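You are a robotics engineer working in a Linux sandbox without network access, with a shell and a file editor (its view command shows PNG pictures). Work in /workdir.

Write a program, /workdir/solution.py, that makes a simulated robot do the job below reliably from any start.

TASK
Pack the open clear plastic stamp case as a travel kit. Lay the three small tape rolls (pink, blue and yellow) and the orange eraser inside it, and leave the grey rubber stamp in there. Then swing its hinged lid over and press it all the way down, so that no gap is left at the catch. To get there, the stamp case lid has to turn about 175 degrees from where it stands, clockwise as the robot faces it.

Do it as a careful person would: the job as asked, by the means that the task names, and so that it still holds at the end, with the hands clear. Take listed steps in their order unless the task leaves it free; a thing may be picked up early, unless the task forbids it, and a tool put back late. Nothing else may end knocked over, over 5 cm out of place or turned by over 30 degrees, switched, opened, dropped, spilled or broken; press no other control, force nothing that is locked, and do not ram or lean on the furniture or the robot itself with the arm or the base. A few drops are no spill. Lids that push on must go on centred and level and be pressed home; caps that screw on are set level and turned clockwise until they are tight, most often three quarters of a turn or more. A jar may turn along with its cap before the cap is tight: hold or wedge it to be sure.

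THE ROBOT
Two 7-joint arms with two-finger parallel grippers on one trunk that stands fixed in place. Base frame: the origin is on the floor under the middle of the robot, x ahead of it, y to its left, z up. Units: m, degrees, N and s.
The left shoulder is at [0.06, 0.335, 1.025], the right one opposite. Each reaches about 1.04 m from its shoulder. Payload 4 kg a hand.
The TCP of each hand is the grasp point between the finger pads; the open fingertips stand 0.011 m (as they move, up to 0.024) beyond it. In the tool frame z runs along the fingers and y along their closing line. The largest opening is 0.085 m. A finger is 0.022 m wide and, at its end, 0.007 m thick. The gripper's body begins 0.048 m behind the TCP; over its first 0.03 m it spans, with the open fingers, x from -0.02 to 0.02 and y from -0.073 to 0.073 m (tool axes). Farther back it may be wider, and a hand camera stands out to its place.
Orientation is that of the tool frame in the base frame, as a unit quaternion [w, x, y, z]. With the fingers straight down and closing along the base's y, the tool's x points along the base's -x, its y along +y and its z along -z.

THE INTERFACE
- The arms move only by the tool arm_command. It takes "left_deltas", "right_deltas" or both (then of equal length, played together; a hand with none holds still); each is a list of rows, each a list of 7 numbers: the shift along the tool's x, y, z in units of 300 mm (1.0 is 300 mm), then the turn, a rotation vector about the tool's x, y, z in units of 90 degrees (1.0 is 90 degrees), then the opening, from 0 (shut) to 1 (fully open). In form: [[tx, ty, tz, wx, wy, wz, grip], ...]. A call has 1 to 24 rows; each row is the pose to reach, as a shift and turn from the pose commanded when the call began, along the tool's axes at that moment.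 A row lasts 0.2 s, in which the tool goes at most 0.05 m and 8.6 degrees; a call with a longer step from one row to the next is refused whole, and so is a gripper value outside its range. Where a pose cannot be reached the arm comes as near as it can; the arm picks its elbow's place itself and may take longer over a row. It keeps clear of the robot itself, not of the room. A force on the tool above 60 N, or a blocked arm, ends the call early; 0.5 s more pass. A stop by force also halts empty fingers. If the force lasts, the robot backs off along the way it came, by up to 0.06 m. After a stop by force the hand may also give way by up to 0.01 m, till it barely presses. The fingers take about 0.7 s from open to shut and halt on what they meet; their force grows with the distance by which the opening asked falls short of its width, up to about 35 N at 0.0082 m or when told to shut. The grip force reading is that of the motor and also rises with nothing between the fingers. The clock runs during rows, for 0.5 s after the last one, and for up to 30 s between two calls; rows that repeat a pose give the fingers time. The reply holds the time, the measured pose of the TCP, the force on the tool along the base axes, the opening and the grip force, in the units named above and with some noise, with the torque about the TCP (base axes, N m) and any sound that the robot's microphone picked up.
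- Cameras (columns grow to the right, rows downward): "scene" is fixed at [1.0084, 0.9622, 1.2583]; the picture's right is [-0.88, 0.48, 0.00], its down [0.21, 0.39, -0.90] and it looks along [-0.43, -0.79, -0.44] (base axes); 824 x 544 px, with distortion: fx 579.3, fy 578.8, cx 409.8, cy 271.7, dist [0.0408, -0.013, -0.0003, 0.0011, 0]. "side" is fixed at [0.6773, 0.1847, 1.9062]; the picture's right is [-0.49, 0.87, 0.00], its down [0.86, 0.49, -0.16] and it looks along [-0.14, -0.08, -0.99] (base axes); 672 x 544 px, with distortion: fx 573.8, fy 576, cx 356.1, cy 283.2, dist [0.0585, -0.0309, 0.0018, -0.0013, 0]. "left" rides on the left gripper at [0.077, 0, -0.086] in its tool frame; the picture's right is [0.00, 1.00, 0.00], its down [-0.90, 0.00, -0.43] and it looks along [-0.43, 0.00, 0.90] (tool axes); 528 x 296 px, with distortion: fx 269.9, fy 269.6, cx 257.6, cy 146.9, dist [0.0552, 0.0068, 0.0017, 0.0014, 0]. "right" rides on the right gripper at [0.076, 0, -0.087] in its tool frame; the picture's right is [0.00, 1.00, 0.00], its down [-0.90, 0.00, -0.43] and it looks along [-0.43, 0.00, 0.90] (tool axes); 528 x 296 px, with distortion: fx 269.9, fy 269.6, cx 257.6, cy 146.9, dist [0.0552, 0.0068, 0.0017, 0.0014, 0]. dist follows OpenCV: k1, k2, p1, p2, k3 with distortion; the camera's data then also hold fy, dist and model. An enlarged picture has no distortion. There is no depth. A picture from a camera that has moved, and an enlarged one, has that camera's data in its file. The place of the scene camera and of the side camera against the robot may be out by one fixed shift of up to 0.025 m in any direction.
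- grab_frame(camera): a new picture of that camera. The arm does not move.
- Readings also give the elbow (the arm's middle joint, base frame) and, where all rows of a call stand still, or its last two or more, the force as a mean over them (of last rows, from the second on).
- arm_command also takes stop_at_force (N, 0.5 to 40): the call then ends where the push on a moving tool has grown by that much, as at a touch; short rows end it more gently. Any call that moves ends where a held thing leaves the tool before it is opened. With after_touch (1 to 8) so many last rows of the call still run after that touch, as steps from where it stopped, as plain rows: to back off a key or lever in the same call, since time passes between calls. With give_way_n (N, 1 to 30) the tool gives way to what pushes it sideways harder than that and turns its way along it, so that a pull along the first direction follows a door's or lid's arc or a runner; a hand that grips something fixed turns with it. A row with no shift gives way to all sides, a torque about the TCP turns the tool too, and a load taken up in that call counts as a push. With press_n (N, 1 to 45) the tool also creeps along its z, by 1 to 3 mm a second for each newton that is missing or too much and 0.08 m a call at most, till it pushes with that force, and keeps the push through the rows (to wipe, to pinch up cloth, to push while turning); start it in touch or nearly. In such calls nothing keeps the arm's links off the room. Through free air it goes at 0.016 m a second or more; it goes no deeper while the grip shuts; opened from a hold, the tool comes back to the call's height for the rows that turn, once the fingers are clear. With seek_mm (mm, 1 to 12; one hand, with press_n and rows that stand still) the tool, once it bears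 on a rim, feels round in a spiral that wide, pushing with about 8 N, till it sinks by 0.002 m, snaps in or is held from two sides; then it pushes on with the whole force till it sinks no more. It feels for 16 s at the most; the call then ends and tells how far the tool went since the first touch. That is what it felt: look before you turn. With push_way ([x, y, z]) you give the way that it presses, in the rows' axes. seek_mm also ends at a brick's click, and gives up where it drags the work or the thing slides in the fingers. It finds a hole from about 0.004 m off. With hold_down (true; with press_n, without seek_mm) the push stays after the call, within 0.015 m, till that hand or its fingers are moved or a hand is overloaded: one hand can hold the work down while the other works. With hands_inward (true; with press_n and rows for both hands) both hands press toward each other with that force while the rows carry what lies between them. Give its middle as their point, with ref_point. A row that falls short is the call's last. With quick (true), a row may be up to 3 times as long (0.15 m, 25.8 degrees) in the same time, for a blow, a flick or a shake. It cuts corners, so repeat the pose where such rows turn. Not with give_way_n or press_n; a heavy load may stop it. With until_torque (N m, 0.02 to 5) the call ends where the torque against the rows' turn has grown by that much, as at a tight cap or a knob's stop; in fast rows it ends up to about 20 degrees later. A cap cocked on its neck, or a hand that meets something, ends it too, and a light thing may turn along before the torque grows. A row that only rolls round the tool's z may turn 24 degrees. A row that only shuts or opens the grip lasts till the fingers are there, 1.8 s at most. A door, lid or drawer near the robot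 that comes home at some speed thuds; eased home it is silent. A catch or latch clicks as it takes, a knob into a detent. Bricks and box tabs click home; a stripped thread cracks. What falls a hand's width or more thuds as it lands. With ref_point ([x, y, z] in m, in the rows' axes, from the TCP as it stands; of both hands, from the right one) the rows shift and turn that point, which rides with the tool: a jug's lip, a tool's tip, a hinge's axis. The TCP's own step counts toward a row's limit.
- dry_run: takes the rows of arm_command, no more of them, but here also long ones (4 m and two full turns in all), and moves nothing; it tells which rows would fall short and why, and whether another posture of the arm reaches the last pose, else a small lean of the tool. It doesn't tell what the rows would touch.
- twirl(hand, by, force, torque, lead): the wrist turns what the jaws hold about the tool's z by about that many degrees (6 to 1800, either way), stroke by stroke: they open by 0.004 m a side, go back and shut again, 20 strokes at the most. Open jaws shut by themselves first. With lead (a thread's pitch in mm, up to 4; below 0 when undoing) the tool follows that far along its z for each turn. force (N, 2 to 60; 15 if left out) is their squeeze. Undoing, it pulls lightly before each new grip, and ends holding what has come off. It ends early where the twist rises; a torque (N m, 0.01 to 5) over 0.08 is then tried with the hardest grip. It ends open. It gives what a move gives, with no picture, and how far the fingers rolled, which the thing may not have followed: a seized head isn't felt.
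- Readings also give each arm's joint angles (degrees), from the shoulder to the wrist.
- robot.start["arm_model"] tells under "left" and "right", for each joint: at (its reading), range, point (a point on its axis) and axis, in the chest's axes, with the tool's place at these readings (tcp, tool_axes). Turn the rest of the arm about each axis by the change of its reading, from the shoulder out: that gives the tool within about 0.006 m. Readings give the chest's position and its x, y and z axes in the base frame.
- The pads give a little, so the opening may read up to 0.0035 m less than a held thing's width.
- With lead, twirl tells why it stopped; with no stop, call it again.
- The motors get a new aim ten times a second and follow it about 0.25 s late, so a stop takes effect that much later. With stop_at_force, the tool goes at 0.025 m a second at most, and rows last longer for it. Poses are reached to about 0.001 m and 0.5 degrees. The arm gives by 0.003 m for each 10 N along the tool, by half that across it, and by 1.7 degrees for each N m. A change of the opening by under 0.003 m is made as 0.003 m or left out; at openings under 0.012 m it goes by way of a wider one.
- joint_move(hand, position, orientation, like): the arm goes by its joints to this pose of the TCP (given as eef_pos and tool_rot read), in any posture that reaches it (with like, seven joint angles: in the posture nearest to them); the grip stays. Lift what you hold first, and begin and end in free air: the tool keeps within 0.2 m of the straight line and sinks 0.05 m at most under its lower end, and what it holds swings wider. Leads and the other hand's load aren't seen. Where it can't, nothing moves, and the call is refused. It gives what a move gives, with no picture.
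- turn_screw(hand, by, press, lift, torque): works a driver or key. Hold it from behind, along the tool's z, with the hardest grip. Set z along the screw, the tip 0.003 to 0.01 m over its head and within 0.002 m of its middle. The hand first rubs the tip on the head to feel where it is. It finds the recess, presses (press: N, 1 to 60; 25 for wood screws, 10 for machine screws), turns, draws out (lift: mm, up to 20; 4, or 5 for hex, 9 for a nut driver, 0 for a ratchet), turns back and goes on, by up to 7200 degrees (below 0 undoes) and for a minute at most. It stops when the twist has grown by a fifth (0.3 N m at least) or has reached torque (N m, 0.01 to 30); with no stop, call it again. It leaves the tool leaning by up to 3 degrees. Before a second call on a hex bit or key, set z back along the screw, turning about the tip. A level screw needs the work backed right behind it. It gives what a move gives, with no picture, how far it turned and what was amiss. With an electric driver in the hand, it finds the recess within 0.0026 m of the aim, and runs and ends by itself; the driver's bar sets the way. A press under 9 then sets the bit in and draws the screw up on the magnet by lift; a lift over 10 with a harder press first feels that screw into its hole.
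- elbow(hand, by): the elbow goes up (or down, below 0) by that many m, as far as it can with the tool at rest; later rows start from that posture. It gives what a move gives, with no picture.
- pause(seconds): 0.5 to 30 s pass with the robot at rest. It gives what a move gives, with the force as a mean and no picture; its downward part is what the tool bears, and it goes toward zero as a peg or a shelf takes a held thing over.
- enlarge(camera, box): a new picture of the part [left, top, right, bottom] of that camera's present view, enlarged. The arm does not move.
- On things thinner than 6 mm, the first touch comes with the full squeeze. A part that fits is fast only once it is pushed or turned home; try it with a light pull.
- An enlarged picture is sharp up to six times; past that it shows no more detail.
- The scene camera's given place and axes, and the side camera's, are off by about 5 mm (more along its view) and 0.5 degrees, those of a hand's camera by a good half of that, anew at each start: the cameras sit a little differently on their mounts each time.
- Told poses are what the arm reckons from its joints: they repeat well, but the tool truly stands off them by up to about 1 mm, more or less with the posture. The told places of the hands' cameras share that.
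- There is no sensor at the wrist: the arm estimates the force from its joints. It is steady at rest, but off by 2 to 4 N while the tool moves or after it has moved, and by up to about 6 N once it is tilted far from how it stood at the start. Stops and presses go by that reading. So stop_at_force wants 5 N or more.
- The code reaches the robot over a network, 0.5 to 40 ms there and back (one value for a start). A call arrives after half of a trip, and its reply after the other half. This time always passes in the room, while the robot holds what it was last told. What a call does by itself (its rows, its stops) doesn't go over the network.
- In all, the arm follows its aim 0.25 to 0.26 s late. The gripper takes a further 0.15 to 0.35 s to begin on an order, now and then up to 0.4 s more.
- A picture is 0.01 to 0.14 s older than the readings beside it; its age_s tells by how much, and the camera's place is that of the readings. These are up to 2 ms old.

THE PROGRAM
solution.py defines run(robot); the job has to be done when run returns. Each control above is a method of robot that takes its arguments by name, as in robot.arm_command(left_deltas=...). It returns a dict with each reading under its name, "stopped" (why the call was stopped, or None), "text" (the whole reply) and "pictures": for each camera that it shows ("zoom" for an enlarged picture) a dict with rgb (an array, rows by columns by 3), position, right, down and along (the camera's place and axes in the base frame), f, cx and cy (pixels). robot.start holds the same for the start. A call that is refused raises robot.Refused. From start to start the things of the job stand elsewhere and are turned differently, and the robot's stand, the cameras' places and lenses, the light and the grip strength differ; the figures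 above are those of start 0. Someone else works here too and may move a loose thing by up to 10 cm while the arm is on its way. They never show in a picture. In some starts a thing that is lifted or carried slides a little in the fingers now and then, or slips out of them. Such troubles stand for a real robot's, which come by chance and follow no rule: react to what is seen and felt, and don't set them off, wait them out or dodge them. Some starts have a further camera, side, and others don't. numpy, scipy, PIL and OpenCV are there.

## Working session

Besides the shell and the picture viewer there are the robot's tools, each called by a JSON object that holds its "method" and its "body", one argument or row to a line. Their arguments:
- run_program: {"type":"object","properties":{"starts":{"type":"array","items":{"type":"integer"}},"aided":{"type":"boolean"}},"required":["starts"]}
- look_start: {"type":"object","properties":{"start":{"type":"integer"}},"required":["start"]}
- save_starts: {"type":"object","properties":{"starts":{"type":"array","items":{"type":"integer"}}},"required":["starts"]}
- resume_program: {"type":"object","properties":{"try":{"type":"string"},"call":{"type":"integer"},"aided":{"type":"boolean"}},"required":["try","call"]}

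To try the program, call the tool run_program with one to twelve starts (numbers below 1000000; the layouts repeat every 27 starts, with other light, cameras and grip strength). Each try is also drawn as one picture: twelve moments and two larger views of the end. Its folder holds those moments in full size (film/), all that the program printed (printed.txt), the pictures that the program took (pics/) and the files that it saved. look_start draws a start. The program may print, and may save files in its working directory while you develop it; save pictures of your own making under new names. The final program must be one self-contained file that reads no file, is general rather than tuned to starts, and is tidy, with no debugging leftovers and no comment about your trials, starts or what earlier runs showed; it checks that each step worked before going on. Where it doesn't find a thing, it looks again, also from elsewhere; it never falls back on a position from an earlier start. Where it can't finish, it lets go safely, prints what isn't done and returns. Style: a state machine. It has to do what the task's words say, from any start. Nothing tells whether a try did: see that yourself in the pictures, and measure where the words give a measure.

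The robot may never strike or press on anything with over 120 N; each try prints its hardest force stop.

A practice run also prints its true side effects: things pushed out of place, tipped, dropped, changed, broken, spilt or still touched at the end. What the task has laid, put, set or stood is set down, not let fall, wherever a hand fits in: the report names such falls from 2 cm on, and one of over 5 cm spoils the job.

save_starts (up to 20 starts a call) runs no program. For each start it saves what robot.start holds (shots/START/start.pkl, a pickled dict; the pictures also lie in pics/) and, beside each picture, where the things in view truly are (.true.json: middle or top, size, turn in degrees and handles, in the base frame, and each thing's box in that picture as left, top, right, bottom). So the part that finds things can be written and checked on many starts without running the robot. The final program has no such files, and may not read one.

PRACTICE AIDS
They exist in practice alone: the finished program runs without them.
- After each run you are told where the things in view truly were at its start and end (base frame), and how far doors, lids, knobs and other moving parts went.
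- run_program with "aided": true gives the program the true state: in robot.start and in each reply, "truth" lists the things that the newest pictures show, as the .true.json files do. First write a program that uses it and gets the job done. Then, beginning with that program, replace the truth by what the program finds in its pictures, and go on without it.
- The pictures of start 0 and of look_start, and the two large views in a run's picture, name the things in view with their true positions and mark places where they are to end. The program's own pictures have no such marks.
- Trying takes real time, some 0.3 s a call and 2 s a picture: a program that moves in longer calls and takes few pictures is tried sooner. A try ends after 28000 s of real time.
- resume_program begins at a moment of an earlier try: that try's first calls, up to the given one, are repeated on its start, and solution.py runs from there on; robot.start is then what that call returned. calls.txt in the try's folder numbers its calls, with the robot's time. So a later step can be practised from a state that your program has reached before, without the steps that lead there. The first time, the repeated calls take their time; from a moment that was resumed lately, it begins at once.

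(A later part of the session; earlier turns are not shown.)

```bash
cd /workdir && cat src/30_vision.py
```

```text
# ---------------------------------------------------------------- pictures

class View:
    """One picture with its camera model. Colours are logarithms, so that light and colour cast drop out."""

    def __init__(self, picture, hands=()):
        self.origin = np.array(picture["position"], float)
        self.axes = np.array([picture[name] for name in ("right", "down", "along")], float)
        self.focal = np.array([picture["f"], picture.get("fy", picture["f"])], float)
        self.centre = np.array([picture["cx"], picture["cy"]], float)
        self.lens = np.array(picture.get("dist", np.zeros(5)), float)
        self.log = np.log(cv2.GaussianBlur(np.asarray(picture["rgb"], np.float32), (0, 0), 0.7) + 4)
        self.size = np.array(self.log.shape[1::-1])
        self.free = np.ones(self.log.shape[:2], np.float32)
        for pose, gap in hands:
            self.hide_hand(pose, gap)
        red, green, blue = np.moveaxis(self.log, -1, 0)
        tints = np.stack([red - green, green - blue, green])
        warm = (np.abs(tints[0] - 0.33) < 0.22) & (np.abs(tints[1] - 0.42) < 0.28) & (self.free > 0)
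        wood = np.median(tints[:, warm], axis=1) if warm.mean() > 0.03 else np.array([0.33, 0.38, np.median(green)])
        self.redder, self.yellower, self.lighter = tints - wood[:, None, None].astype(np.float32)
        self.haze = blue - 0.6 * red      # the plastic's edges are bluer than wood and lighter than dark things
        self.blurred = {}

    def hide_hand(self, pose, gap):
        points = hand_points(gap)
        fingers = points[:, 2] > -0.08
        for part in (fingers & (points[:, 1] > 0), fingers & (points[:, 1] < 0), points[:, 2] < -0.045):
            corners = pose.to_base(points[part & (points[:, 0] < 0.05)])
            depth = (corners - self.origin) @ self.axes[2]
            pixels = self.project(corners[depth > 0.03])
            if len(pixels) > 2:
                hull = cv2.convexHull(np.clip(pixels, -3000, 3000).astype(np.int32))
                cv2.fillConvexPoly(self.free, hull, 0)
                cv2.polylines(self.free, [hull], True, 0, 9)

    def project(self, points):
        own = (points - self.origin) @ self.axes.T
        flat = own[..., :2] / np.maximum(own[..., 2:], 1e-3)
        x, y = np.clip(flat[..., 0], -1.5, 1.5), np.clip(flat[..., 1], -1.5, 1.5)
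        k1, k2, p1, p2, k3 = self.lens
        r2 = x * x + y * y
        radial = r2 * (k1 + r2 * (k2 + r2 * k3))
        bend = np.stack([x * radial + 2 * p1 * x * y + p2 * (r2 + 2 * x * x),
                         y * radial + p1 * (r2 + 2 * y * y) + 2 * p2 * x * y], -1)
        return (flat + bend) * self.focal + self.centre

    def onto_level(self, pixel, height):
        """Where the ray through a pixel meets that height, or None."""
        matrix = np.array([[self.focal[0], 0, self.centre[0]], [0, self.focal[1], self.centre[1]], [0, 0, 1]])
        ray = np.append(cv2.undistortPoints(np.array([[pixel]], float), matrix, self.lens)[0, 0], 1) @ self.axes
        return self.origin + ray * (height - self.origin[2]) / ray[2] if ray[2] < -0.05 else None

    @staticmethod
    def sample(image, pixels, outside=0.0):
        return ndimage.map_coordinates(image, [pixels[..., 1], pixels[..., 0]], order=1, cval=outside)

    def shows(self, points):
        return self.sample(self.free, self.project(points)) > 0.99

    def cluttered(self, points):
        """The share of these places on the desk that look like neither wood nor a dark mat."""
        pixels = self.project(points)
        odd = (np.hypot(self.redder, self.yellower) > 0.2) & (self.lighter > -0.1)
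        return float(self.sample(odd * self.free, pixels).mean())

    def hazy(self, blur):
        if blur not in self.blurred:
            self.blurred[blur] = cv2.GaussianBlur(self.haze, (0, 0), blur)
        return self.blurred[blur]

    def colour(self, name):
        """How far each pixel stands out from the desk's wood toward that thing's colour."""
        red, yellow = self.redder, self.yellower
        bounds = {"pink roll": (0.7 * red - 0.42 * yellow, -yellow, 1.5 * red + 0.1),
                  "blue roll": (0.6 * yellow - red, -red),
                  "yellow roll": (yellow - 1.7 * red, yellow),
                  "eraser": (1.3 * red - 0.25 * yellow, yellow + 0.3)}[name]
        strength = np.minimum.reduce([*bounds, self.lighter + 1.5])
        return cv2.GaussianBlur(strength, (0, 0), 0.8) * self.free


# ---------------------------------------------------------------- finding rolls and eraser

SLEEVE = (-0.0295, 0.008)                 # the orange sleeve along the eraser, whose white end lies toward +x
SURE_MATCH, GOOD_MATCH = 0.8, 0.92        # overlap of blob and model for a thing to count as seen, and as seen well


def coloured_part(view, thing):
    if thing.round:
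        return thing.skin()
    sides = (-ERASER_WIDTH / 2, ERASER_WIDTH / 2)
    if thing.tipped:
        return thing.to_base(list(product(SLEEVE, sides, (0, ERASER_HEIGHT))))
    facing = np.clip((view.origin - thing.at) @ heading(thing.yaw + np.pi / 2), *sides)
    flank = list(product(SLEEVE, [facing], [0])) if facing in sides else []
    return thing.to_base(list(product(SLEEVE, sides, [ERASER_HEIGHT])) + flank)


def centroid(outline):
    moments = cv2.moments(outline)
    return np.array([moments["m10"], moments["m01"]]) / max(moments["m00"], 1e-6)


def lay_over(view, thing, outline):
    """Shift the thing on its level till its coloured part lies over the outline, and rate the overlap."""
    level = thing.at[2] + thing.height / 2
    goal = view.onto_level(centroid(outline), level)
    for _ in range(3):
        own = cv2.convexHull(view.project(coloured_part(view, thing)).astype(np.float32))
        thing = replace(thing, at=thing.at + goal - view.onto_level(centroid(own), level))
    area, own_area = cv2.contourArea(outline), cv2.contourArea(own)
    scale = np.sqrt(area / own_area)
    stretch = np.clip(scale, 0.93, 1.1)
    own = (centroid(outline) + (own - centroid(own)) * stretch).astype(np.float32)
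    shared = cv2.intersectConvexConvex(own, outline)[0]
    return replace(thing, match=shared / (area + own_area * stretch ** 2 - shared))


def match_blob(view, thing, outline, colour):
    """The roll or eraser, lying flat, shifted and turned to explain a blob best."""
    if thing.round:
        thing = lay_over(view, thing, outline)
        top = [0.5 * (ROLL_RADIUS + ROLL_BORE) * heading(a) + UP * ROLL_HEIGHT for a in np.arange(0, 6.2, 0.3)]
        filled = view.sample(colour, view.project(thing.to_base(top))).mean()
        return replace(thing, match=thing.match * min(1.0, filled + 0.15))
    for turns in (np.arange(0, 180, 15), np.arange(-10, 11, 2)):
        thing = max((lay_over(view, replace(thing, yaw=thing.yaw + deg(turn)), outline) for turn in turns),
                    key=lambda guess: guess.match)
    return with_white_end(view, thing, outline)


def with_white_end(view, thing, outline):
    """The eraser turned so that its bare end lies where the view is white; it rates lower if neither end is."""
    ends = [thing, lay_over(view, replace(thing, yaw=thing.yaw + np.pi), outline)]
    tip = np.array([(x, y, 0) for x in (SLEEVE[1] + 0.006, SLEEVE[1] + 0.012) for y in (-0.003, 0.003)])
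    tips = [end.at + end.height * UP + tip @ turn_matrix(UP * end.yaw).T for end in ends]
    white = [view.sample(view.lighter - view.yellower, view.project(points)).mean() for points in tips]
    thing = ends[int(np.argmax(white))]
    return replace(thing, match=thing.match * np.interp(max(white), [0.05, 0.3], [0.6, 1.0]))


def blobs(view, name, height, near, within):
    """Outline, place and mask of each blob near a place that has that thing's colour and about its size."""
    strength = view.colour(name)
    for level in (0.11, 0.18, 0.28, 0.42):
        colour = cv2.morphologyEx((strength > level).astype(np.uint8), cv2.MORPH_OPEN, np.ones((2, 2)))
        colour = np.where(cv2.dilate(colour, np.ones((3, 3))) & (strength > level), 1, 0).astype(np.uint8)
        for contour in cv2.findContours(colour, cv2.RETR_EXTERNAL, cv2.CHAIN_APPROX_SIMPLE)[0]:
            if len(contour) < 4 or cv2.contourArea(contour) < 12:
                continue
            corners = contour + np.array([[-0.35, -0.35], [0.35, -0.35], [0.35, 0.35], [-0.35, 0.35]])
            outline = cv2.convexHull(corners.reshape(-1, 2).astype(np.float32))
            place = view.onto_level(centroid(outline), height)
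            if place is None or np.linalg.norm((place - near)[:2]) > within:
                continue
            sight = place - view.origin
            width = np.sqrt(cv2.contourArea(outline)) * (sight @ view.axes[2]) / view.focal[0]
            if 0.016 < width < 0.06 and sight[2] < -0.15 * np.linalg.norm(sight):
                yield outline, place, colour.astype(np.float32)


def likeliest(things):
    return max((thing for thing in things if thing and thing.match >= SURE_MATCH),
               key=lambda thing: thing.match, default=None)


def find_flat(view, name, height, near, within):
    """That thing lying flat at this height, or None."""
    return likeliest(match_blob(view, Thing(name, place), outline, colour)
                     for outline, place, colour in blobs(view, name, height, near, within))


def find_tipped(view, name, height, near, within):
    """That thing standing on its edge or leaning steeply at this height, or None."""
    turns = deg(np.arange(0, 360, 10))
    angles = deg([60, 75, 90] if name.endswith("roll") else [90])
    found = []
    for outline, place, _ in blobs(view, name, height, near, within):
        thing = max((lay_over(view, Thing(name, place, yaw, tipped=angle), outline)
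                     for yaw, angle in product(turns, angles)), key=lambda guess: guess.match)
        found.append(thing if thing.round else with_white_end(view, thing, outline))
    return likeliest(found)


def raised(view, thing, height):
    """The thing moved along its line of sight till its foot is at that height."""
    sight = view.origin - thing.at - UP * thing.height / 2
    return replace(thing, at=thing.at + sight * (height - thing.at[2]) / sight[2])


# ---------------------------------------------------------------- finding the case

WALLS_SEEN, LID_SEEN = 0.5, 0.15          # scores from which walls and lid edges count as seen
TRAY_BIAS = 0.003                         # the walls' bright rims make the tray look this much higher than it is


def edge_sections(ends, across, up, count):
    """Cross-sections (four corners each) along a straight bar, and the bar's direction at each."""
    start, end = np.array(ends, float)
    middles = start + np.linspace(0.06, 0.94, count)[:, None] * (end - start)
    corners = np.array([a * np.array(across) + b * np.array(up) for a in (-1, 1) for b in (-1, 1)])
    return middles[:, None] + corners, np.tile((end - start) / np.linalg.norm(end - start), (count, 1))


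def bars(*edges):
    return [np.concatenate(part) for part in zip(*(edge_sections(*edge, 24) for edge in edges))]


_U, _V, _Z, _T = CASE_U - CASE_WALL / 2, CASE_V - CASE_WALL / 2, CASE_RIM / 2, CASE_WALL / 2
WALL_BARS = bars(*[(((s * _U, -_V, _Z), (s * _U, _V, _Z)), (_T, 0, 0), (0, 0, _Z)) for s in (-1, 1)],
                 *[(((-_U, s * _V, _Z), (_U, s * _V, _Z)), (0, _T, 0), (0, 0, _Z)) for s in (-1, 1)])
LID_BARS = bars(*[(((0.02, s * 0.099, 0), (LID_LENGTH, s * 0.099, 0)), (0, 0.001, 0), (0, 0, 0.001)) for s in (-1, 1)],
                (((LID_LENGTH - 0.001, -_V, 0), (LID_LENGTH - 0.001, _V, 0)), (0.001, 0, 0), (0, 0, 0.001)))


def bar_response(view, frame, model, blur):
    """For each cross-section: how much it stands out on both of its sides (-1 to 1), and whether it is in view."""
    corners, directions = frame.to_base(model[0]), model[1] @ frame.axes.T
    pixels = view.project(corners)
    along = view.project(corners[:, 0] + 0.002 * directions) - pixels[:, 0]
    normal = along[:, ::-1] * [1, -1] / (np.linalg.norm(along, axis=1, keepdims=True) + 1e-9)
    middle = pixels.mean(axis=1)
    half = np.abs(np.einsum("ncd,nd->nc", pixels - middle[:, None], normal)).max(axis=1)
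    reach = 0.8 + 1.2 * blur
    inside, outside = np.maximum(half - reach, 0), np.maximum(half, 0.6 * reach) + reach
    probes = middle[:, None] + np.stack([-outside, -inside, inside, outside], 1)[..., None] * normal[:, None]
    haze = view.sample(view.hazy(blur), probes)
    seen = view.sample(view.free, probes).min(axis=1) > 0.99
    steps = np.tanh((haze[:, 1:3] - haze[:, [0, 3]]) * (5 + 3 * blur))
    return seen * (0.5 * steps.mean(axis=1) + 0.5 * steps.min(axis=1)), seen


def wall_response(view, case, blur=0.7):
    return bar_response(view, Pose(case.at, case.axes), WALL_BARS, blur)


def mean_response(response, seen, least):
    return response.sum() / max(seen.sum(), least)


def wall_score(view, case, blur=0.7):
    return mean_response(*wall_response(view, case, blur), 64)


def lid_score(view, case):
    """How well the edges of the open lid show; a case that sits a little askew tips them up or down."""
    frames = [replace(case, yaw=case.yaw + deg(turn)).lid_frame(LID_OPEN + deg(tip))
              for tip in (-3, -1.5, 0, 1.5, 3) for turn in (-0.5, 0, 0.5)]
    responses, seen = zip(*(bar_response(view, frame, LID_BARS, 0.7) for frame in frames))
    edges = np.reshape(responses, (len(frames), 3, -1)).sum(axis=2).max(axis=0)
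    return mean_response(edges, seen[len(frames) // 2], 24)


def refine_case(view, case, blurs=(3.0, 1.5, 0.7)):
    """Shift and turn the case till its walls lie on those in the view; its height takes up errors of scale."""
    for blur in blurs:
        def moved(change):
            sight = view.origin - case.at
            return replace(case, at=case.at + change[:3] * [1, 1, 0] + change[2] * sight / sight[2],
                           yaw=case.yaw + change[3] / 0.1)
        seen = wall_response(view, case, blur)[1].sum() + 1

        def misfit(change):
            return -wall_response(view, moved(change), blur)[0].sum() / seen
        simplex = np.vstack([np.zeros(4), np.diag([1, 1, 3, 1]) * 0.0015 * blur])
        case = moved(optimize.minimize(misfit, simplex[0], method="Nelder-Mead", options=dict(
            initial_simplex=simplex, xatol=2e-4 * blur, fatol=1e-3, maxfev=200)).x)
    return case


def walls_missing(view, case):
    """Whether walls that should show in a close view are not to be seen within a centimetre of their place."""
    steps = np.arange(-3, 4) * 0.003
    nearby = (replace(case, at=case.at + shift) for shift in product(steps, steps, steps[1::2]))
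    return (wall_response(view, case, 2.0)[1].sum() >= 12
            and all(mean_response(*wall_response(view, guess, 2.0), 12) < WALLS_SEEN for guess in nearby))


def tray_peaks(view, around, span):
    """Places and turns at which a top-down map of the view holds a frame of the tray's size."""
    cell = 0.004
    steps = np.arange(-span, span, cell)
    grid = np.stack(np.broadcast_arrays(around[0] + steps, around[1] + steps[:, None], around[2] + CASE_RIM / 2), -1)
    pixels = view.project(grid)
    haze = view.sample(view.hazy(1.0), pixels, float(np.median(view.haze)))
    ridges = np.clip(cv2.morphologyEx(haze, cv2.MORPH_TOPHAT, np.ones((9, 9))), 0, 0.2)
    seen = view.sample(view.free, pixels) > 0.99
    ridges = np.where(seen, ridges, np.median(ridges[seen]) if seen.any() else 0).astype(np.float32)
    offsets = np.arange(-42, 43) * cell
    patch = np.stack(np.broadcast_arrays(offsets, offsets[:, None]), -1)
    yaws, scores = deg(np.arange(0, 180, 4)), []
    for yaw in yaws:
        off_wall = box_distance(patch @ turn_matrix(UP * yaw)[:2, :2], [-_U, -_V], [_U, _V])
        narrow, wide = (np.exp(-0.5 * (off_wall / width) ** 2) for width in (0.005, 0.016))
        scores.append(cv2.filter2D(ridges, -1, (narrow / narrow.sum() - wide / wide.sum()).astype(np.float32)))
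    scores = np.array(scores)
    best = scores.max(axis=0)
    rows, columns = np.nonzero(best == ndimage.maximum_filter(best, 9))
    order = np.argsort(-best[rows, columns])[:3]
    return [Case(grid[r, c] - UP * CASE_RIM / 2, yaws[scores[:, r, c].argmax()])
            for r, c in zip(rows[order], columns[order])]


def find_tray(view, around, span):
    """The tray that fits the view best, or None. Which of its ends has the hinge is left open."""
    shifts = np.array([(0, 0, 0), (1, 1, 0), (1, -1, 0), (-1, 1, 0), (-1, -1, 0)]) * 0.006
    guesses = [Case(peak.to_base(shift), peak.yaw + turn)
               for peak in tray_peaks(view, around, span) for shift in shifts for turn in (0, np.pi / 2)]
    for blurs, kept in (((3.0,), 8), ((1.5, 0.7), 1)):
        guesses = [refine_case(view, guess, blurs) for guess in guesses]
        guesses = sorted(guesses, key=lambda guess: -wall_score(view, guess, blurs[-1]))[:kept]
    tray = guesses[0]
    return tray if wall_score(view, tray) > WALLS_SEEN and abs(tray.at[2] - around[2]) < 0.06 else None


def with_hinge(view, tray):
    """The tray turned so that its open lid lies on edges in the view, or None if no lid shows."""
    ends = [tray, replace(tray, yaw=tray.yaw + np.pi)]
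    scores = [lid_score(view, end) for end in ends]
    return ends[int(np.argmax(scores))] if max(scores) - max(min(scores), 0) > LID_SEEN else None


def find_stamp(view, case):
    """The grey stamp on the tray's floor, or None."""
    cell = 0.003
    u, v = np.arange(-_U, _U, cell), np.arange(-_V, _V, cell)
    floor = case.to_base(np.stack(np.broadcast_arrays(u, v[:, None], CASE_FLOOR + STAMP_HEIGHT), -1))
    off_grey = ((view.redder + 0.17) / 0.12) ** 2 + ((view.yellower + 0.3) / 0.15) ** 2 + ((view.lighter + 0.1) / 0.3) ** 2
    grey = view.sample(np.exp(-off_grey) * view.free, view.project(floor))
    offsets = np.arange(-15, 16) * cell
    patch = np.stack(np.broadcast_arrays(offsets, offsets[:, None]), -1)
    best = None
    for yaw in deg(np.arange(0, 180, 10)):
        spread = np.linalg.norm(patch @ turn_matrix(UP * yaw)[:2, :2] / [STAMP_LENGTH / 2, STAMP_WIDTH / 2], axis=-1)
        body, fringe = spread < 0.95, (spread > 1.05) & (spread < 1.3)
        score = cv2.filter2D(grey, -1, body / body.sum() - 0.6 * fringe / fringe.sum(), borderType=cv2.BORDER_CONSTANT)
        peak = np.unravel_index(score.argmax(), score.shape)
        if score[peak] > (best.match if best else 0.35):
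            best = Thing("stamp", floor[peak] - UP * STAMP_HEIGHT, case.yaw + yaw, float(score[peak]))
    return best
```

```bash
cd /workdir && cat src/40_pickplan.py src/43_caseplan.py src/45_lidplan.py
```

```text
# ---------------------------------------------------------------- planning to move one thing into the tray

TIP_CLEARANCE = 0.003                     # between the fingertips and what the gripped thing stands on
SQUEEZE, RELEASE = 0.010, 0.014           # opening asked below the thing's width to hold it, and above it to let go
CARRY_HEIGHT = 0.038                      # of the thing's foot over the desk: clears the rim even if the thing slides
HOVER = 0.12                              # joint moves begin and end this far above the work
TILTS = deg([0, 12, 24, 36, 48, 60])


@dataclass(frozen=True)
class Grip:
    """A way to hold a thing. The tilt is the same at picking and at placing, so the thing stays level."""
    tilt: float
    width: float
    twist: float = 0.0                    # the thing's yaw less the tool's azimuth
    offset: float = 0.0                   # how far behind the thing's middle the pads take it

    def pose(self, foot, azimuth, gap=None):
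        axes = tool_axes(azimuth, self.tilt)
        behind = self.offset + np.interp(self.tilt, deg([0, 25, 60]), [PAD_HALF_WIDTH, 0.006, -0.003])
        lowest_corner = foot - behind * heading(azimuth) + TIP_CLEARANCE * UP
        return Pose(lowest_corner - axes @ [-PAD_HALF_WIDTH, 0, tip_length(self.width)], axes, gap)

    def holds(self, gap):
        return self.width - SQUEEZE + 0.003 < gap < self.width + 0.003

    def low_points(self, azimuth, *gaps):
        """The hand's points, from the thing's foot, that are low enough to meet anything of the job."""
        pose = self.pose(np.zeros(3), azimuth)
        points = np.vstack([pose.to_base(hand_points(gap)) for gap in gaps])
        return points[points[:, 2] < 0.06]


@dataclass
class Pick:
    """How one arm takes a thing from above, and how much room its fingers have."""
    arm: Arm
    thing: Thing
    grip: Grip
    azimuth: float
    opening: float
    room: float
    cost: float

    def way_out(self, scene):
        """The shortest free shift along the desk after which the thing and the fingers can rise past the lid."""
        case, hand = scene.case, self.thing.at + self.grip.low_points(self.azimuth, self.grip.width)
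        if case.bears(self.thing) or case.depth_in_tray(self.thing.at) > 0:
            return np.zeros(3)
        points = np.vstack([self.thing.skin(), hand[hand[:, 2] < case.lid_height(hand)]]) + 0.004 * UP
        ways = []
        for outward in (-case.axes[:, 0], case.axes[:, 1], -case.axes[:, 1]):
            shifts = np.arange(0, 0.3, 0.004)[:, None] * outward
            clear = np.flatnonzero(case.depth_under_lid(points + shifts[:, None]).max(axis=1) < -0.012)
            if len(clear):
                room = scene.distance(points + shifts[:clear[0] + 1, None], lid=False).min(axis=1)
                ways.append((clear[0] + 100 * (room.min() < min(room[0], 0.004) - 0.001), shifts[clear[0]]))
        return min(ways, key=lambda way: way[0])[1]

    def resembles(self, other):
        return (isinstance(other, Pick) and np.linalg.norm(self.thing.at - other.thing.at) < 0.008
                and self.grip == other.grip and abs(wrap(self.azimuth - other.azimuth)) < deg(25))

    def poses(self):
        """Hover, ready and grasp pose."""
        grasp = self.grip.pose(self.thing.at, self.azimuth, self.opening)
        return grasp.shifted(HOVER * UP), grasp.shifted(0.03 * UP), grasp


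@dataclass
class Slot:
    """Where in the tray a held thing goes, and the tool's azimuth there."""
    thing: Thing
    azimuth: float
    cost: float


class Scene:
    """What stands in the way of the hand: the case and the other things."""

    def __init__(self, case, others):
        self.case, self.others = case, others

    def distance(self, points, lid=True):
        distances = [self.case.wall_distance(points)] + [other.distance(points) for other in self.others]
        return np.minimum.reduce(distances + [self.case.lid_distance(points)] if lid else distances)


def crowding(clearance):
    return (np.maximum(0.014 - clearance, 0) / 0.004) ** 2 + (np.maximum(0.005 - clearance, 0) / 0.001) ** 2


def awkwardness(arm, grip, at, azimuth):
    """Cost of holding the tool there: far or cramped reach, a turned wrist, reaching across the body."""
    fingers = tool_axes(azimuth, grip.tilt)[:, 2]
    low, high = arm.stretch(at, fingers), arm.stretch(at + HOVER * UP, fingers)
    far, near = np.maximum(low, high), np.minimum(low, high)
    turned = wrap(azimuth - arm.azimuth(np.reshape(at, (-1, 3)).mean(axis=0))) / deg(75)
    return (np.where((far > 0.715) | (near < 0.27), np.inf, 0) + (np.maximum(far - 0.63, 0) / 0.04) ** 2
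            + (np.maximum(0.36 - near, 0) / 0.05) ** 2 + turned ** 2 * (1 + grip.tilt / deg(40))
            + (np.maximum(-arm.outward * at[..., 1], 0) / 0.25) ** 2)


def grips(thing, case):
    """Grips and azimuths for a thing: a roll from any side, the eraser by its flanks or by its ends."""
    if thing.round:
        return list(product([Grip(tilt, 2 * ROLL_RADIUS) for tilt in TILTS], case.yaw + deg(np.arange(0, 360, 15))))
    holds = [(ERASER_WIDTH, 0.0, offset) for offset in (0, -0.01, 0.01, -0.02, 0.02)] + [(ERASER_LENGTH, np.pi / 2, 0)]
    return [(Grip(tilt, width, twist, offset), thing.yaw - twist + half_turn)
            for tilt in TILTS for half_turn in (0, np.pi) for width, twist, offset in holds]


def finger_room(thing, hand, scene):
    """The room round the hand's points as they come down on a thing.

    The fingertips must clear everything. Higher up a finger may just brush the lid's edge, which gives way.
    """
    case, points = scene.case, thing.at + hand
    room = scene.distance(points, lid=False).min()
    if case.bears(thing):
        return room
    beside_lid = np.where(points[:, 2] < case.lid_height(points) + 0.008, -case.depth_under_lid(points), 1.0)
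    return min(room, beside_lid[hand[:, 2] < 0.02].min(), 0.5 * beside_lid.min() + 0.007)


def picks(arms, thing, scene):
    """The ways to take a thing, the best first."""
    found = []
    for (grip, azimuth), arm in product(grips(thing, scene.case), arms):
        reach = awkwardness(arm, grip, grip.pose(thing.at, azimuth).at, azimuth)
        if reach > 25:
            continue
        options = []
        for spare in (0.036, 0.022, 0.013):
            opening = min(grip.width + spare, FULL_GAP)
            room = finger_room(thing, grip.low_points(azimuth, *np.linspace(grip.width, opening, 4)), scene)
            cost = (reach + crowding(room) + ((0.036 - opening + grip.width) / 0.011) ** 2
                    + (grip.tilt / deg(30)) ** 2 + abs(grip.offset) / 0.006)
            options.append(Pick(arm, thing, grip, azimuth, opening, room, cost))
            if room > 0.014:
                break
        found.append(min(options, key=lambda pick: pick.cost))
    return sorted(found, key=lambda pick: pick.cost)


def slots(arm, thing, grip, scene):
    """For each azimuth of the tool, the best free place in the tray. Corners come first, to save room."""
    own = np.array(list(product(np.linspace(-0.056, 0.056, 15), np.linspace(-0.064, 0.064, 17), [CASE_FLOOR])))
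    feet, found = scene.case.to_base(own), []
    central = 4 * (1 - np.abs(own[:, 0]) / 0.056) + 4 * (1 - np.abs(own[:, 1]) / 0.064)
    for azimuth in scene.case.yaw + deg(np.arange(0, 360, 22.5)):
        pose = grip.pose(np.zeros(3), azimuth)
        reach = awkwardness(arm, grip, feet + pose.at, azimuth)
        if reach.min() > 12:
            continue
        placed = Thing(thing.name, np.zeros(3), azimuth + grip.twist)
        hand = grip.low_points(azimuth, grip.width + RELEASE)
        room = np.minimum(scene.distance(feet[:, None] + hand).min(axis=1),
                          scene.distance(feet[:, None] + placed.skin()[::2]).min(axis=1) - 0.002)
        cost = crowding(room) + reach + central
        found.append(Slot(replace(placed, at=feet[cost.argmin()]), azimuth, cost.min()))
    return found


def transfers(options, scene, count=10):
    """The best pairs of a pick and a slot."""
    known, found = {}, []
    for pick in options:
        if len(found) >= count and pick.cost > found[0][0] - min(slot.cost for _, _, slot in found) + 2:
            break
        key = pick.arm, pick.grip
        if key not in known:
            known[key] = slots(pick.arm, pick.thing, pick.grip, scene)
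        costs = [slot.cost + (wrap(slot.azimuth - pick.azimuth) / deg(100)) ** 2 for slot in known[key]]
        if costs:
            found.append((pick.cost + min(costs), pick, known[key][int(np.argmin(costs))]))
            found.sort(key=lambda entry: entry[0])
    return [(pick, slot) for _, pick, slot in found[:count]]


def carry_path(pick, slot, scene):
    """Poses from above the pick to just above the slot, rising no more than is needed to clear everything."""
    grip, start = pick.grip, pick.thing.at + pick.way_out(scene)
    ahead = pick.arm.azimuth(start)
    turn = wrap(slot.azimuth - ahead) - wrap(pick.azimuth - ahead)
    count = int(max(np.linalg.norm(slot.thing.at - start) / 0.02, abs(turn) / deg(6))) + 2
    feet, azimuths = np.linspace(start, slot.thing.at, count), pick.azimuth + np.linspace(0, turn, count)
    feet[:, 2] = scene.case.at[2] + CARRY_HEIGHT
    for foot, azimuth in zip(feet, azimuths):
        held = Thing(pick.thing.name, np.zeros(3), azimuth + grip.twist)
        points = np.vstack([held.skin(), grip.low_points(azimuth, grip.width)])
        while scene.distance(foot + points).min() < 0.014:
            foot[2] += 0.002
    feet[:, 2] = ndimage.maximum_filter1d(feet[:, 2], 3)
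    return [grip.pose(foot, azimuth) for foot, azimuth in zip(feet, azimuths)]


def nudging_stroke(thing, scene):
    """Start and end of a level stroke of the fingertips toward free room.

    It topples a tipped thing, pushes a propped one off its wall, and draws a flat one along by its top.
    """
    case = scene.case
    side = 1 if case.depth_in_tray(thing.at) > -CASE_WALL - OVERLAP else -1

    def room(way):
        landing = replace(thing, at=thing.at + 0.035 * way, tipped=0.0).skin()
        return min([(side * case.depth_in_tray(landing)).min()]
                   + [other.distance(landing - UP / 2).min() + 0.015 for other in scene.others])

    ways = thing.yaw + deg([90, 270]) if thing.tipped else case.yaw + deg(np.arange(0, 360, 45))
    way = max(map(heading, ways), key=room)
    if not thing.tipped and not case.props_up(thing):
        top = thing.at + (thing.height - 0.003) * UP
        return top, top + 0.045 * way
    behind = ((thing.skin() - thing.at) @ way).min() - 0.03
    height = 0.8 * thing.height if thing.tipped else 0.003
    stroke = thing.at + height * UP + np.linspace(behind, behind + 0.065, 14)[:, None] * way
    tips = np.array(list(product((-0.02, 0, 0.02), (-0.02, 0, 0.02), [0])))
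    while scene.distance(stroke[:, None] + tips).min() < 0.003:
        stroke += 0.001 * UP
    return stroke[0], stroke[-1]


# ---------------------------------------------------------------- planning to move the case out of the way

WALL_OPENING, CASE_LIFT = 0.03, 0.015     # to straddle a wall; and the lift that takes the tray over a mat's edge
ELBOW_ROOM = 0.035                        # round a thing, for the fingers to take it from any side


def stages(start, end, count):
    """The case on its way from one place to another."""
    turn = wrap(end.yaw - start.yaw)
    return [Case(start.at + t * (end.at - start.at), start.yaw + t * turn) for t in np.linspace(0, 1, count)]


def place_aside(case, thing, others, view):
    """The smallest turn and shift of the case that leaves room round a thing and disturbs nothing else."""
    outline = [(u * CASE_U, v * CASE_V, 0) for u, v in product((-1, 1), np.linspace(-1, 1, 5))]
    lid_edge = [(-CASE_U - along, v * CASE_V, 0) for along in (LID_LENGTH / 2, LID_LENGTH) for v in (-1, 0, 1)]
    shifts = [np.zeros(3)] + [length * heading(case.yaw + angle)
                              for length in (0.015, 0.03) for angle in deg(np.arange(0, 360, 45))]
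    skin = thing.skin()
    on_desk = np.vstack([skin] + [other.skin() for other in others if case.depth_in_tray(other.at) < 0])

    def lack_of_room(aside, points):
        return max(ELBOW_ROOM - aside.room_beside(points), 0)

    def cost(aside):
        way = stages(case, aside, 9)[1:]
        rubbing = max(stage.depth_in_tray(on_desk).max() for stage in way) + CASE_WALL + 0.003
        swept = np.vstack([stage.to_base(outline + lid_edge) for stage in way])
        return (abs(aside.yaw - case.yaw) / deg(25) + np.linalg.norm(aside.at - case.at) / 0.02
                + lack_of_room(aside, skin) / 0.002 + lack_of_room(aside, on_desk) / 0.03
                + max(rubbing, 0) / 0.004 + (10 * view.cluttered(swept) if view else 0))

    return min((Case(case.at + shift, case.yaw + turn) for shift in shifts for turn in deg(np.arange(-80, 81, 5))),
               key=cost)


@dataclass
class Slide:
    """A way to move the case by one of its walls."""
    arm: Arm
    grip: Grip
    spot: np.ndarray                      # the foot of the wall between the fingers, in the case's axes
    along: float                          # the tool's azimuth less the case's yaw
    cost: float = 0.0

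    def pose(self, case, lift=0.0, gap=None):
        return self.grip.pose(case.to_base(self.spot) + lift * UP, case.yaw + self.along, gap)

    def resembles(self, other):
        return isinstance(other, Slide) and np.linalg.norm(self.spot - other.spot) < 0.06


def slides(arms, scene, goal):
    """The ways to bring the case to a goal, the best first."""
    case, found = scene.case, []
    walls = [((_U, v, CASE_FLOOR), np.pi / 2) for v in np.linspace(-0.07, 0.07, 11)]
    walls += [((u, side * _V, CASE_FLOOR), 0.0) for u in np.linspace(-0.05, 0.062, 9) for side in (-1, 1)]
    for (spot, along), half_turn, tilt in product(walls, (0, np.pi), TILTS[:5]):
        slide = Slide(None, Grip(tilt, CASE_WALL), np.array(spot), along + half_turn)
        hand = case.to_base(spot) + slide.grip.low_points(case.yaw + slide.along, WALL_OPENING)
        cost = crowding(scene.distance(hand).min()) + (tilt / deg(30)) ** 2 + (spot[0] + CASE_U) / 0.06
        for arm in arms:
            reach = max(awkwardness(arm, slide.grip, slide.pose(end).at, end.yaw + slide.along) for end in (case, goal))
            if reach < 25:
                found.append(replace(slide, arm=arm, cost=cost + reach))
    return sorted(found, key=lambda slide: slide.cost)


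# ---------------------------------------------------------------- planning the lid's swing

@dataclass
class Swing:
    """A way to carry the lid over with one of its side edges lying loosely between the fingers.

    The hinge is free and the case is light, so the fingers follow the edge's own arc: the lid rests on
    the outer finger up to the top and on the inner finger from there down. Along the arc the fingers
    have a skew (within the lid's plane, toward the hinge) and a slope (out of that plane).
    """
    arm: Arm
    case: Case
    side: int
    radius: float
    skew: np.ndarray = None
    slope: np.ndarray = None
    cost: float = 0.0

    ANGLES = deg(np.linspace(175, 5, 18))
    END_SLOPE = deg(31)
    WIDE, NARROW = 0.052, 0.024

    def frames(self, angles, skew, slope):
        """TCP places, finger directions, closing lines and gaps at these lid angles."""
        sin, cos = np.sin(angles)[:, None], np.cos(angles)[:, None]
        u, v, _ = self.case.axes.T
        along, outer = cos * u + sin * UP, cos * UP - sin * u
        inward = -self.side * np.cos(skew)[:, None] * v - np.sin(skew)[:, None] * along
        fingers = np.cos(slope)[:, None] * inward + np.sin(slope)[:, None] * outer
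        closing = np.cos(slope)[:, None] * outer - np.sin(slope)[:, None] * inward
        gap = np.interp(angles, deg([40, 70, 110, 140]), [self.WIDE, self.NARROW, self.NARROW, self.WIDE])
        across = np.interp(angles, deg([80, 100]), [-1, 1]) * (gap / 2 - 0.001)
        depth = 0.025 - 0.007 * np.abs(np.sin(skew))
        edge = self.case.lid_frame().at + self.radius * along + self.side * CASE_V * v
        at = edge - across[:, None] * closing - (tip_length(gap) - depth)[:, None] * fingers
        return at, fingers, closing, gap

    def fit(self):
        """Choose skew and slope so that the wrist stays in easy reach and well above the desk."""
        count = len(self.ANGLES)
        usual = -self.END_SLOPE * np.cos(self.ANGLES)
        ends = np.interp(np.arange(count), [0, 2, count - 3, count - 1], [1, 0, 0, 1])

        def strain(values):
            skew, slope = values[:count], values[count:]
            at, fingers, _, _ = self.frames(self.ANGLES, skew, slope)
            wrist, stretch = at - self.arm.hand_length * fingers, self.arm.stretch(at, fingers)
            return np.concatenate([
                skew / deg(60), ends * skew / deg(35), np.maximum(np.abs(skew) - deg(45), 0) / deg(5),
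                (slope - usual) / deg(25), ends * (slope - usual) / deg(0.7),
                np.diff(skew) / deg(14), np.diff(slope - usual) / deg(8),
                np.maximum(stretch - 0.67, 0) / 0.025, np.maximum(stretch - 0.705, 0) / 0.003,
                np.maximum(0.36 - stretch, 0) / 0.03, np.maximum(0.30 - wrist[:, 0], 0) / 0.03,
                np.maximum(-0.05 - self.arm.outward * wrist[:, 1], 0) / 0.1,
                np.maximum(self.case.at[2] + 0.17 - wrist[:, 2], 0) / 0.02])

        best = optimize.least_squares(strain, np.concatenate([np.zeros(count), usual]), ftol=1e-3, max_nfev=25)
        self.skew, self.slope, self.cost = best.x[:count], best.x[count:], best.cost
        return self

    def arc(self):
        """Poses from under the open lid to just above the rim."""
        angles = deg(np.arange(175, 4, -2.5))
        skew, slope = (np.interp(-angles, -self.ANGLES, values) for values in (self.skew, self.slope))
        poses = []
        for angle, at, fingers, closing, gap in zip(angles, *self.frames(angles, skew, slope)):
            closing = closing * np.sign(np.cross(closing, fingers) @ self.case.lid_frame(angle).axes[:, 0])
            pose = Pose(at, np.column_stack([np.cross(closing, fingers), closing, fingers]), gap)
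            if angle < deg(30) and self.lowest(pose) < CASE_RIM + 0.004:
                poses.append(pose.shifted(UP * (CASE_RIM + 0.004 - self.lowest(pose))))
                break
            poses.append(pose)
        return [poses[0].shifted(UP * (0.006 - self.lowest(poses[0])))] + poses[1:]

    def lowest(self, pose):
        return pose.to_base(hand_points(pose.gap))[:, 2].min() - self.case.at[2]

    def paths(self):
        """The way in under the edge, the arc, and the way out from under the lowered lid."""
        arc = self.arc()
        back = arc[0].shifted(-0.06 * arc[0].axes[:, 2])
        out = arc[-1].shifted(0.035 * self.side * self.case.axes[:, 1])
        away = out.shifted(-0.03 * out.axes[:, 2] + 0.07 * UP)
        return [back.shifted(0.10 * UP), back, arc[0]], arc[1:], [out, away]

    def resembles(self, other):
        return isinstance(other, Swing) and (self.side, self.radius) == (other.side, other.radius)

    def footprint(self):
        """Places on the desk that the lower finger passes closely over on its way in."""
        reach = product(self.radius + np.array([-0.015, 0, 0.015]), CASE_V + np.arange(-0.025, 0.03, 0.01))
        return self.case.to_base([(-CASE_U - along, self.side * out, 0.01) for along, out in reach])


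def swings(arms, case, view, spoilt):
    """The ways to swing the lid, the best first; the view shows what lies under its edges."""
    found = [Swing(*choice).fit() for choice in product(arms, [case], (-1, 1), (0.08, 0.11, 0.14, 0.165))]
    for swing in found:
        swing.cost += 20 * sum(swing.resembles(other) for other in spoilt) + (0.165 - swing.radius) / 0.02
        swing.cost += 20 * view.cluttered(swing.footprint()) if view else 0
    return sorted(found, key=lambda swing: swing.cost)
```

```bash
cd /workdir && sed -n 1,300p src/50_job.py
```

```text
# ---------------------------------------------------------------- the robot: looking and getting about

USUAL_DESK = 0.75                         # a first guess at a desk's height; it is measured before anything is gripped
NEAR, WHOLE_CASE, FAR = 0.24, 0.36, 0.46  # camera distances for one thing, for the case, and for a search
SEARCH_GRID = [(0.65, 0), (0.62, 0.4), (0.62, -0.4), (0.4, 0.2), (0.4, -0.2), (0.25, 0.65), (0.25, -0.65),
               (0.85, 0.25), (0.85, -0.25), (0.6, 0.75), (0.6, -0.75)]
GUARD = 8                                 # newtons at which a careful move stops


class Body:
    """Both arms and the cameras. One arm works at a time while the other waits by its shoulder."""

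    def __init__(self, robot):
        self.robot = robot
        self.arms = [Arm(robot, hand) for hand in ("left", "right")]
        self.parked = set()
        self.desk = USUAL_DESK

    def working_arm(self):
        return next(arm for arm in self.arms if arm not in self.parked)

    def view(self, picture):
        return View(picture, [(arm.pose, arm.gap) for arm in self.arms])

    def look(self, camera):
        return self.view(self.robot.grab_frame(camera=camera)["pictures"][camera])

    def rise(self, arm):
        missing = self.desk + HOVER + 0.01 - arm.aim.at[2]
        if missing > 0.005:
            arm.move(arm.aim.shifted(missing * UP))

    def park(self, arm):
        if arm in self.parked:
            return
        self.rise(arm)
        for x, y in ((0.38, 0.45), (0.4, 0.35), (0.33, 0.3)):
            pose = Pose(np.array([x, arm.outward * y, self.desk + 0.38]), tool_axes(0, deg(10)))
            if any(arm.swing_to(pose, posture) for posture in arm.postures([pose])):
                self.parked.add(arm)
                return

    def travel(self, arm, poses):
        """Bring the arm to the first pose, in a posture from which it can follow the rest; tell whether it could."""
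        for posture in arm.postures(poses):
            for other in self.arms:
                if other is not arm:
                    self.park(other)
            self.parked.discard(arm)
            self.rise(arm)
            if arm.swing_to(poses[0], posture) and (len(poses) == 1 or arm.can_follow(poses[1:])):
                return True
        return False

    def arms_for(self, place):
        return sorted(self.arms, key=lambda arm: np.linalg.norm(place - arm.shoulder) + 0.08 * (arm in self.parked))

    def view_of(self, place, distance, turn=0.0):
        """A hand camera's view of a place, from as straight above as the arm allows, or None."""
        for arm, lean in product(self.arms_for(place), deg([0, 10, -10, 20, -20, 30, 40, 50])):
            azimuth = arm.azimuth(place) + turn
            axes = tool_axes(azimuth, lean + CAMERA_PITCH - deg(4))
            pose = Pose(place - distance * tool_axes(azimuth, lean)[:, 2] - axes @ CAMERA_IN_TOOL, axes)
            pose.at[2] = max(pose.at[2], self.desk + HOVER)
            if 0.33 < arm.stretch(pose.at, axes[:, 2]) < 0.69 and self.travel(arm, [pose]):
                if arm.aim.gap < FULL_GAP - 0.01:
                    arm.set_gap(FULL_GAP)
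                return self.look(arm.hand)
        return None

    def view_from_aside(self):
        """Another view by the working hand, shifted sideways."""
        arm = self.working_arm()
        arm.move(arm.aim.shifted(0.07 * arm.aim.axes[:, 1]))
        return self.look(arm.hand)

    def viewpoints(self, last_seen, spot, distance):
        """Where to look: where it was, from near and far; where a fixed camera suggests; then all over the desk."""
        ahead = np.array([0.55, 0, self.desk])
        if last_seen is not None:
            yield last_seen, distance, 0.0
            yield last_seen, FAR, deg(35)
        for arm in self.arms:
            self.park(arm)
        for camera in ("side", "scene"):
            if camera in self.robot.start["pictures"] and (hint := spot(self.look(camera), ahead, 0.9)):
                yield hint.at, FAR, deg(-35)
        places = [np.array([x, y, self.desk]) for x, y in SEARCH_GRID]
        for place in sorted(places, key=lambda p: np.linalg.norm(p - (ahead if last_seen is None else last_seen))):
            yield place, FAR, 0.0

    def search(self, what, last_seen, spot, distance):
        """Look till spot(view, around, span) finds the thing in the middle of a view from that distance."""
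        for place, how_far, turn in self.viewpoints(last_seen, spot, distance):
            for _ in range(3):
                view = self.view_of(place, how_far, turn)
                found = view and spot(view, place, how_far)
                if not found:
                    break
                if how_far == distance and np.linalg.norm((found.at - place)[:2]) < 0.2 * distance:
                    return view, found
                place, how_far = np.array([*found.at[:2], self.desk]), distance
        raise Setback(f"the {what} was not found")

    @staticmethod
    def feel_to(arm, pose, force=GUARD):
        """Go slowly to the pose, stopping at a touch; tell by how much the tool fell short."""
        for _ in range(2):
            before = arm.pose.at
            stopped = arm.move(pose, stop_at_force=force)
            short = np.linalg.norm(arm.pose.at - pose.at)
            if not stopped or short < 0.004 or np.linalg.norm(arm.pose.at - before) < 0.002:
                break
        return short

    def reach_over(self, spot):
        """Bring shut fingertips over a spot; give the arm and the pose in which they would just touch it."""
        for arm, tilt in product(self.arms_for(spot), TILTS[1:]):
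            axes = tool_axes(arm.azimuth(spot), tilt)
            pose = Pose(spot - axes @ [-PAD_HALF_WIDTH, 0, tip_length(0)], axes, 0.0)
            hover = pose.shifted(HOVER * UP)
            if arm.stretch(hover.at, axes[:, 2]) < 0.65 and self.travel(arm, [hover, pose]):
                arm.set_gap(0.0)
                return arm, pose
        raise Setback("no arm reaches the place to be touched")

    @staticmethod
    def tip_height(arm):
        return arm.pose.to_base(hand_points(0.0))[:, 2].min()


# ---------------------------------------------------------------- the job

NAMES = ("pink roll", "blue roll", "yellow roll", "eraser")
TRIES = 8                                 # for each thing, and for each step that has no count of its own


class State(Enum):
    GLANCE = auto()
    GAUGE_DESK = auto()
    TAKE_STOCK = auto()
    FIND_THING = auto()
    NUDGE = auto()
    MAKE_ROOM = auto()
    PICK_UP = auto()
    CARRY = auto()
    SET_DOWN = auto()
    RETURN_CASE = auto()
    SWING_LID = auto()
    PRESS_LID = auto()
    CONFIRM = auto()
    FINISHED = auto()


STEP_TRIES = {State.GAUGE_DESK: 2, State.TAKE_STOCK: 2, State.PRESS_LID: 4, State.CONFIRM: 2}


class Job:
    """The state machine. Each state's method does its step, checks it, and names the next state.

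    A step that does not work out raises Setback; the job then goes on from a fresh look at the case.
    """

    def __init__(self, robot):
        self.robot, self.body = robot, Body(robot)
        self.case = self.stamp = None
        self.home = None                  # where the case stood at first
        self.places = {}                  # rough places of the case and the things, to look there first
        self.things = {}                  # the things as a hand camera last saw them
        self.fallen = {}                  # where things fell that have not been set down since
        self.depth_error = Counter()      # by how much each arm's camera sees things too high
        self.name = self.pick = self.slot = None          # the thing in work and the plan for it
        self.tries, self.spoilt = Counter(), []
        self.gauged = self.holding = self.swung = self.pressed = False

    def run(self):
        state = State.GLANCE
        while state is not State.FINISHED:
            try:
                state = getattr(self, state.name.lower())()
            except (Setback, self.robot.Refused) as setback:
                print(f"{state.name}: {setback}")
                state = self.recover(state)
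        self.finish()

    def recover(self, failed):
        if self.holding:
            self.put_back()
        if failed not in (State.FIND_THING, State.NUDGE, State.PICK_UP, State.CARRY, State.SET_DOWN):
            self.tries[failed] += 1
        if self.tries[failed] >= STEP_TRIES.get(failed, TRIES):
            return State.FINISHED
        if self.swung:
            return State.PRESS_LID
        return State.TAKE_STOCK if self.gauged else State.GAUGE_DESK

    def finish(self):
        for arm in self.body.arms:
            self.body.park(arm)
        undone = [f"the {name} is not in the case" for name in NAMES if not self.is_packed(name)]
        if not self.pressed:
            undone.append("the lid is not pressed shut")
        print("Not done: " + "; ".join(undone) if undone else "Done: the case is packed and shut.")

    # ------------------------------------------------------------ what is where

    def scene(self, without=None):
        others = [thing for name, thing in self.things.items() if name != without]
        return Scene(self.case, others + [self.stamp] if self.stamp else others)

    def spot(self, view, name, around, span, find=find_flat):
        """The thing in this view, put on the desk or the tray's floor, or None. Up on the case it looks larger."""
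        desk, case = self.body.desk, self.case
        found = find(view, name, desk, around, span)
        if case and not (found and found.match > GOOD_MATCH):
            higher = find(view, name, desk + LID_TOP, around, span)
            if higher and case.room_beside(higher.skin()) < 0:
                found = likeliest([found, raised(view, higher, desk)])
        if found and case and case.depth_in_tray(found.at) > 0:
            return raised(view, found, desk + CASE_FLOOR)
        return found

    def spot_chosen(self, view, around, span):
        """The thing in work; near the place of a fall it may also be tipped."""
        flat = self.spot(view, self.name, around, span)
        if self.name not in self.fallen or flat and flat.match > GOOD_MATCH:
            return flat
        return likeliest([flat, self.spot(view, self.name, self.fallen[self.name], 0.15, find_tipped)])

    def note_case(self, case):
        """Note a new place of the case, and of what lies in it."""
        for name in list(filter(self.is_packed, NAMES)):
            self.things[name] = carried_along(self.things[name], self.case, case)
        self.stamp = self.stamp and carried_along(self.stamp, self.case, case)
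        self.case, self.places["case"] = case, case.at

    def note_things(self, view):
        """Bring the list of things up to date; one that is gone from its place in plain view is struck off."""
        seen = {name: thing for name in NAMES if (thing := self.spot(view, name, view.origin, 1.0))}
        for name, thing in list(self.things.items()):
            if name not in seen and any(other.overlaps(thing) for other in seen.values()):
                self.things[name] = replace(thing, match=0.0)
            elif name not in seen and view.shows(thing.skin()).all():
                del self.things[name]
        self.things.update(seen)
        self.places.update({name: thing.at for name, thing in seen.items()})

    def is_packed(self, name):
        """Whether the thing lies in the tray, off the rim and the other things. Of two, the upper shows better."""
        thing = self.things.get(name)
        if not thing or name in self.fallen or self.case.depth_in_tray(thing.skin()).min() < -OVERLAP:
            return False
        return not any(thing.overlaps(other) and (other is self.stamp or other.match < thing.match)
                       for other in self.scene(without=name).others)

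    def case_is_astray(self):
        return self.tries[State.RETURN_CASE] < 4 and (
            np.linalg.norm(self.case.at - self.home.at) > 0.018 or abs(wrap(self.case.yaw - self.home.yaw)) > deg(12))

    def locate_case(self):
        """Look at the case from above and note where it and everything near it is; give that view."""
        view, tray = self.body.search("case", self.places.get("case"), find_tray, WHOLE_CASE)
        if not self.gauged:
            self.body.desk = tray.at[2]
        self.depth_error[self.body.working_arm()] = tray.at[2] - self.body.desk - TRAY_BIAS
        yaw = self.case.yaw if self.case else self.find_hinge(view, tray)
        tray.yaw = yaw + wrap(tray.yaw - yaw, np.pi)
        self.note_case(Case(np.array([*tray.at[:2], self.body.desk]), tray.yaw))
        if stamp := find_stamp(view, tray):
            self.stamp = carried_along(stamp, tray, self.case)
        self.note_things(view)
        return view, tray

    def find_hinge(self, view, tray):
        """The bearing from hinge to catch, told by the open lid's edges in this view or in further ones."""
        place = tray.at
        for turn in deg([0, 50, -50, 90]):
            if case := tray and with_hinge(view, tray):
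                return case.yaw
            view = self.body.view_of(place, FAR, turn)
            tray = view and find_tray(view, place, FAR)
        raise Setback("the lid was not found")

    # ------------------------------------------------------------ states: getting ready

    def glance(self):
        """Take rough places from the first pictures."""
        views = [self.body.view(picture) for picture in self.robot.start["pictures"].values()]
        ahead = np.array([0.55, 0, self.body.desk])
        trays = [(wall_score(view, tray), tray) for view in views if (tray := find_tray(view, ahead, 0.8))]
        if trays:
            self.places["case"] = max(trays, key=lambda entry: entry[0])[1].at
        for name in NAMES:
            if sightings := [thing for view in views if (thing := self.spot(view, name, ahead, 1.0))]:
                self.places[name] = max(sightings, key=lambda thing: thing.match).at
        return State.GAUGE_DESK

    def gauge_desk(self):
```

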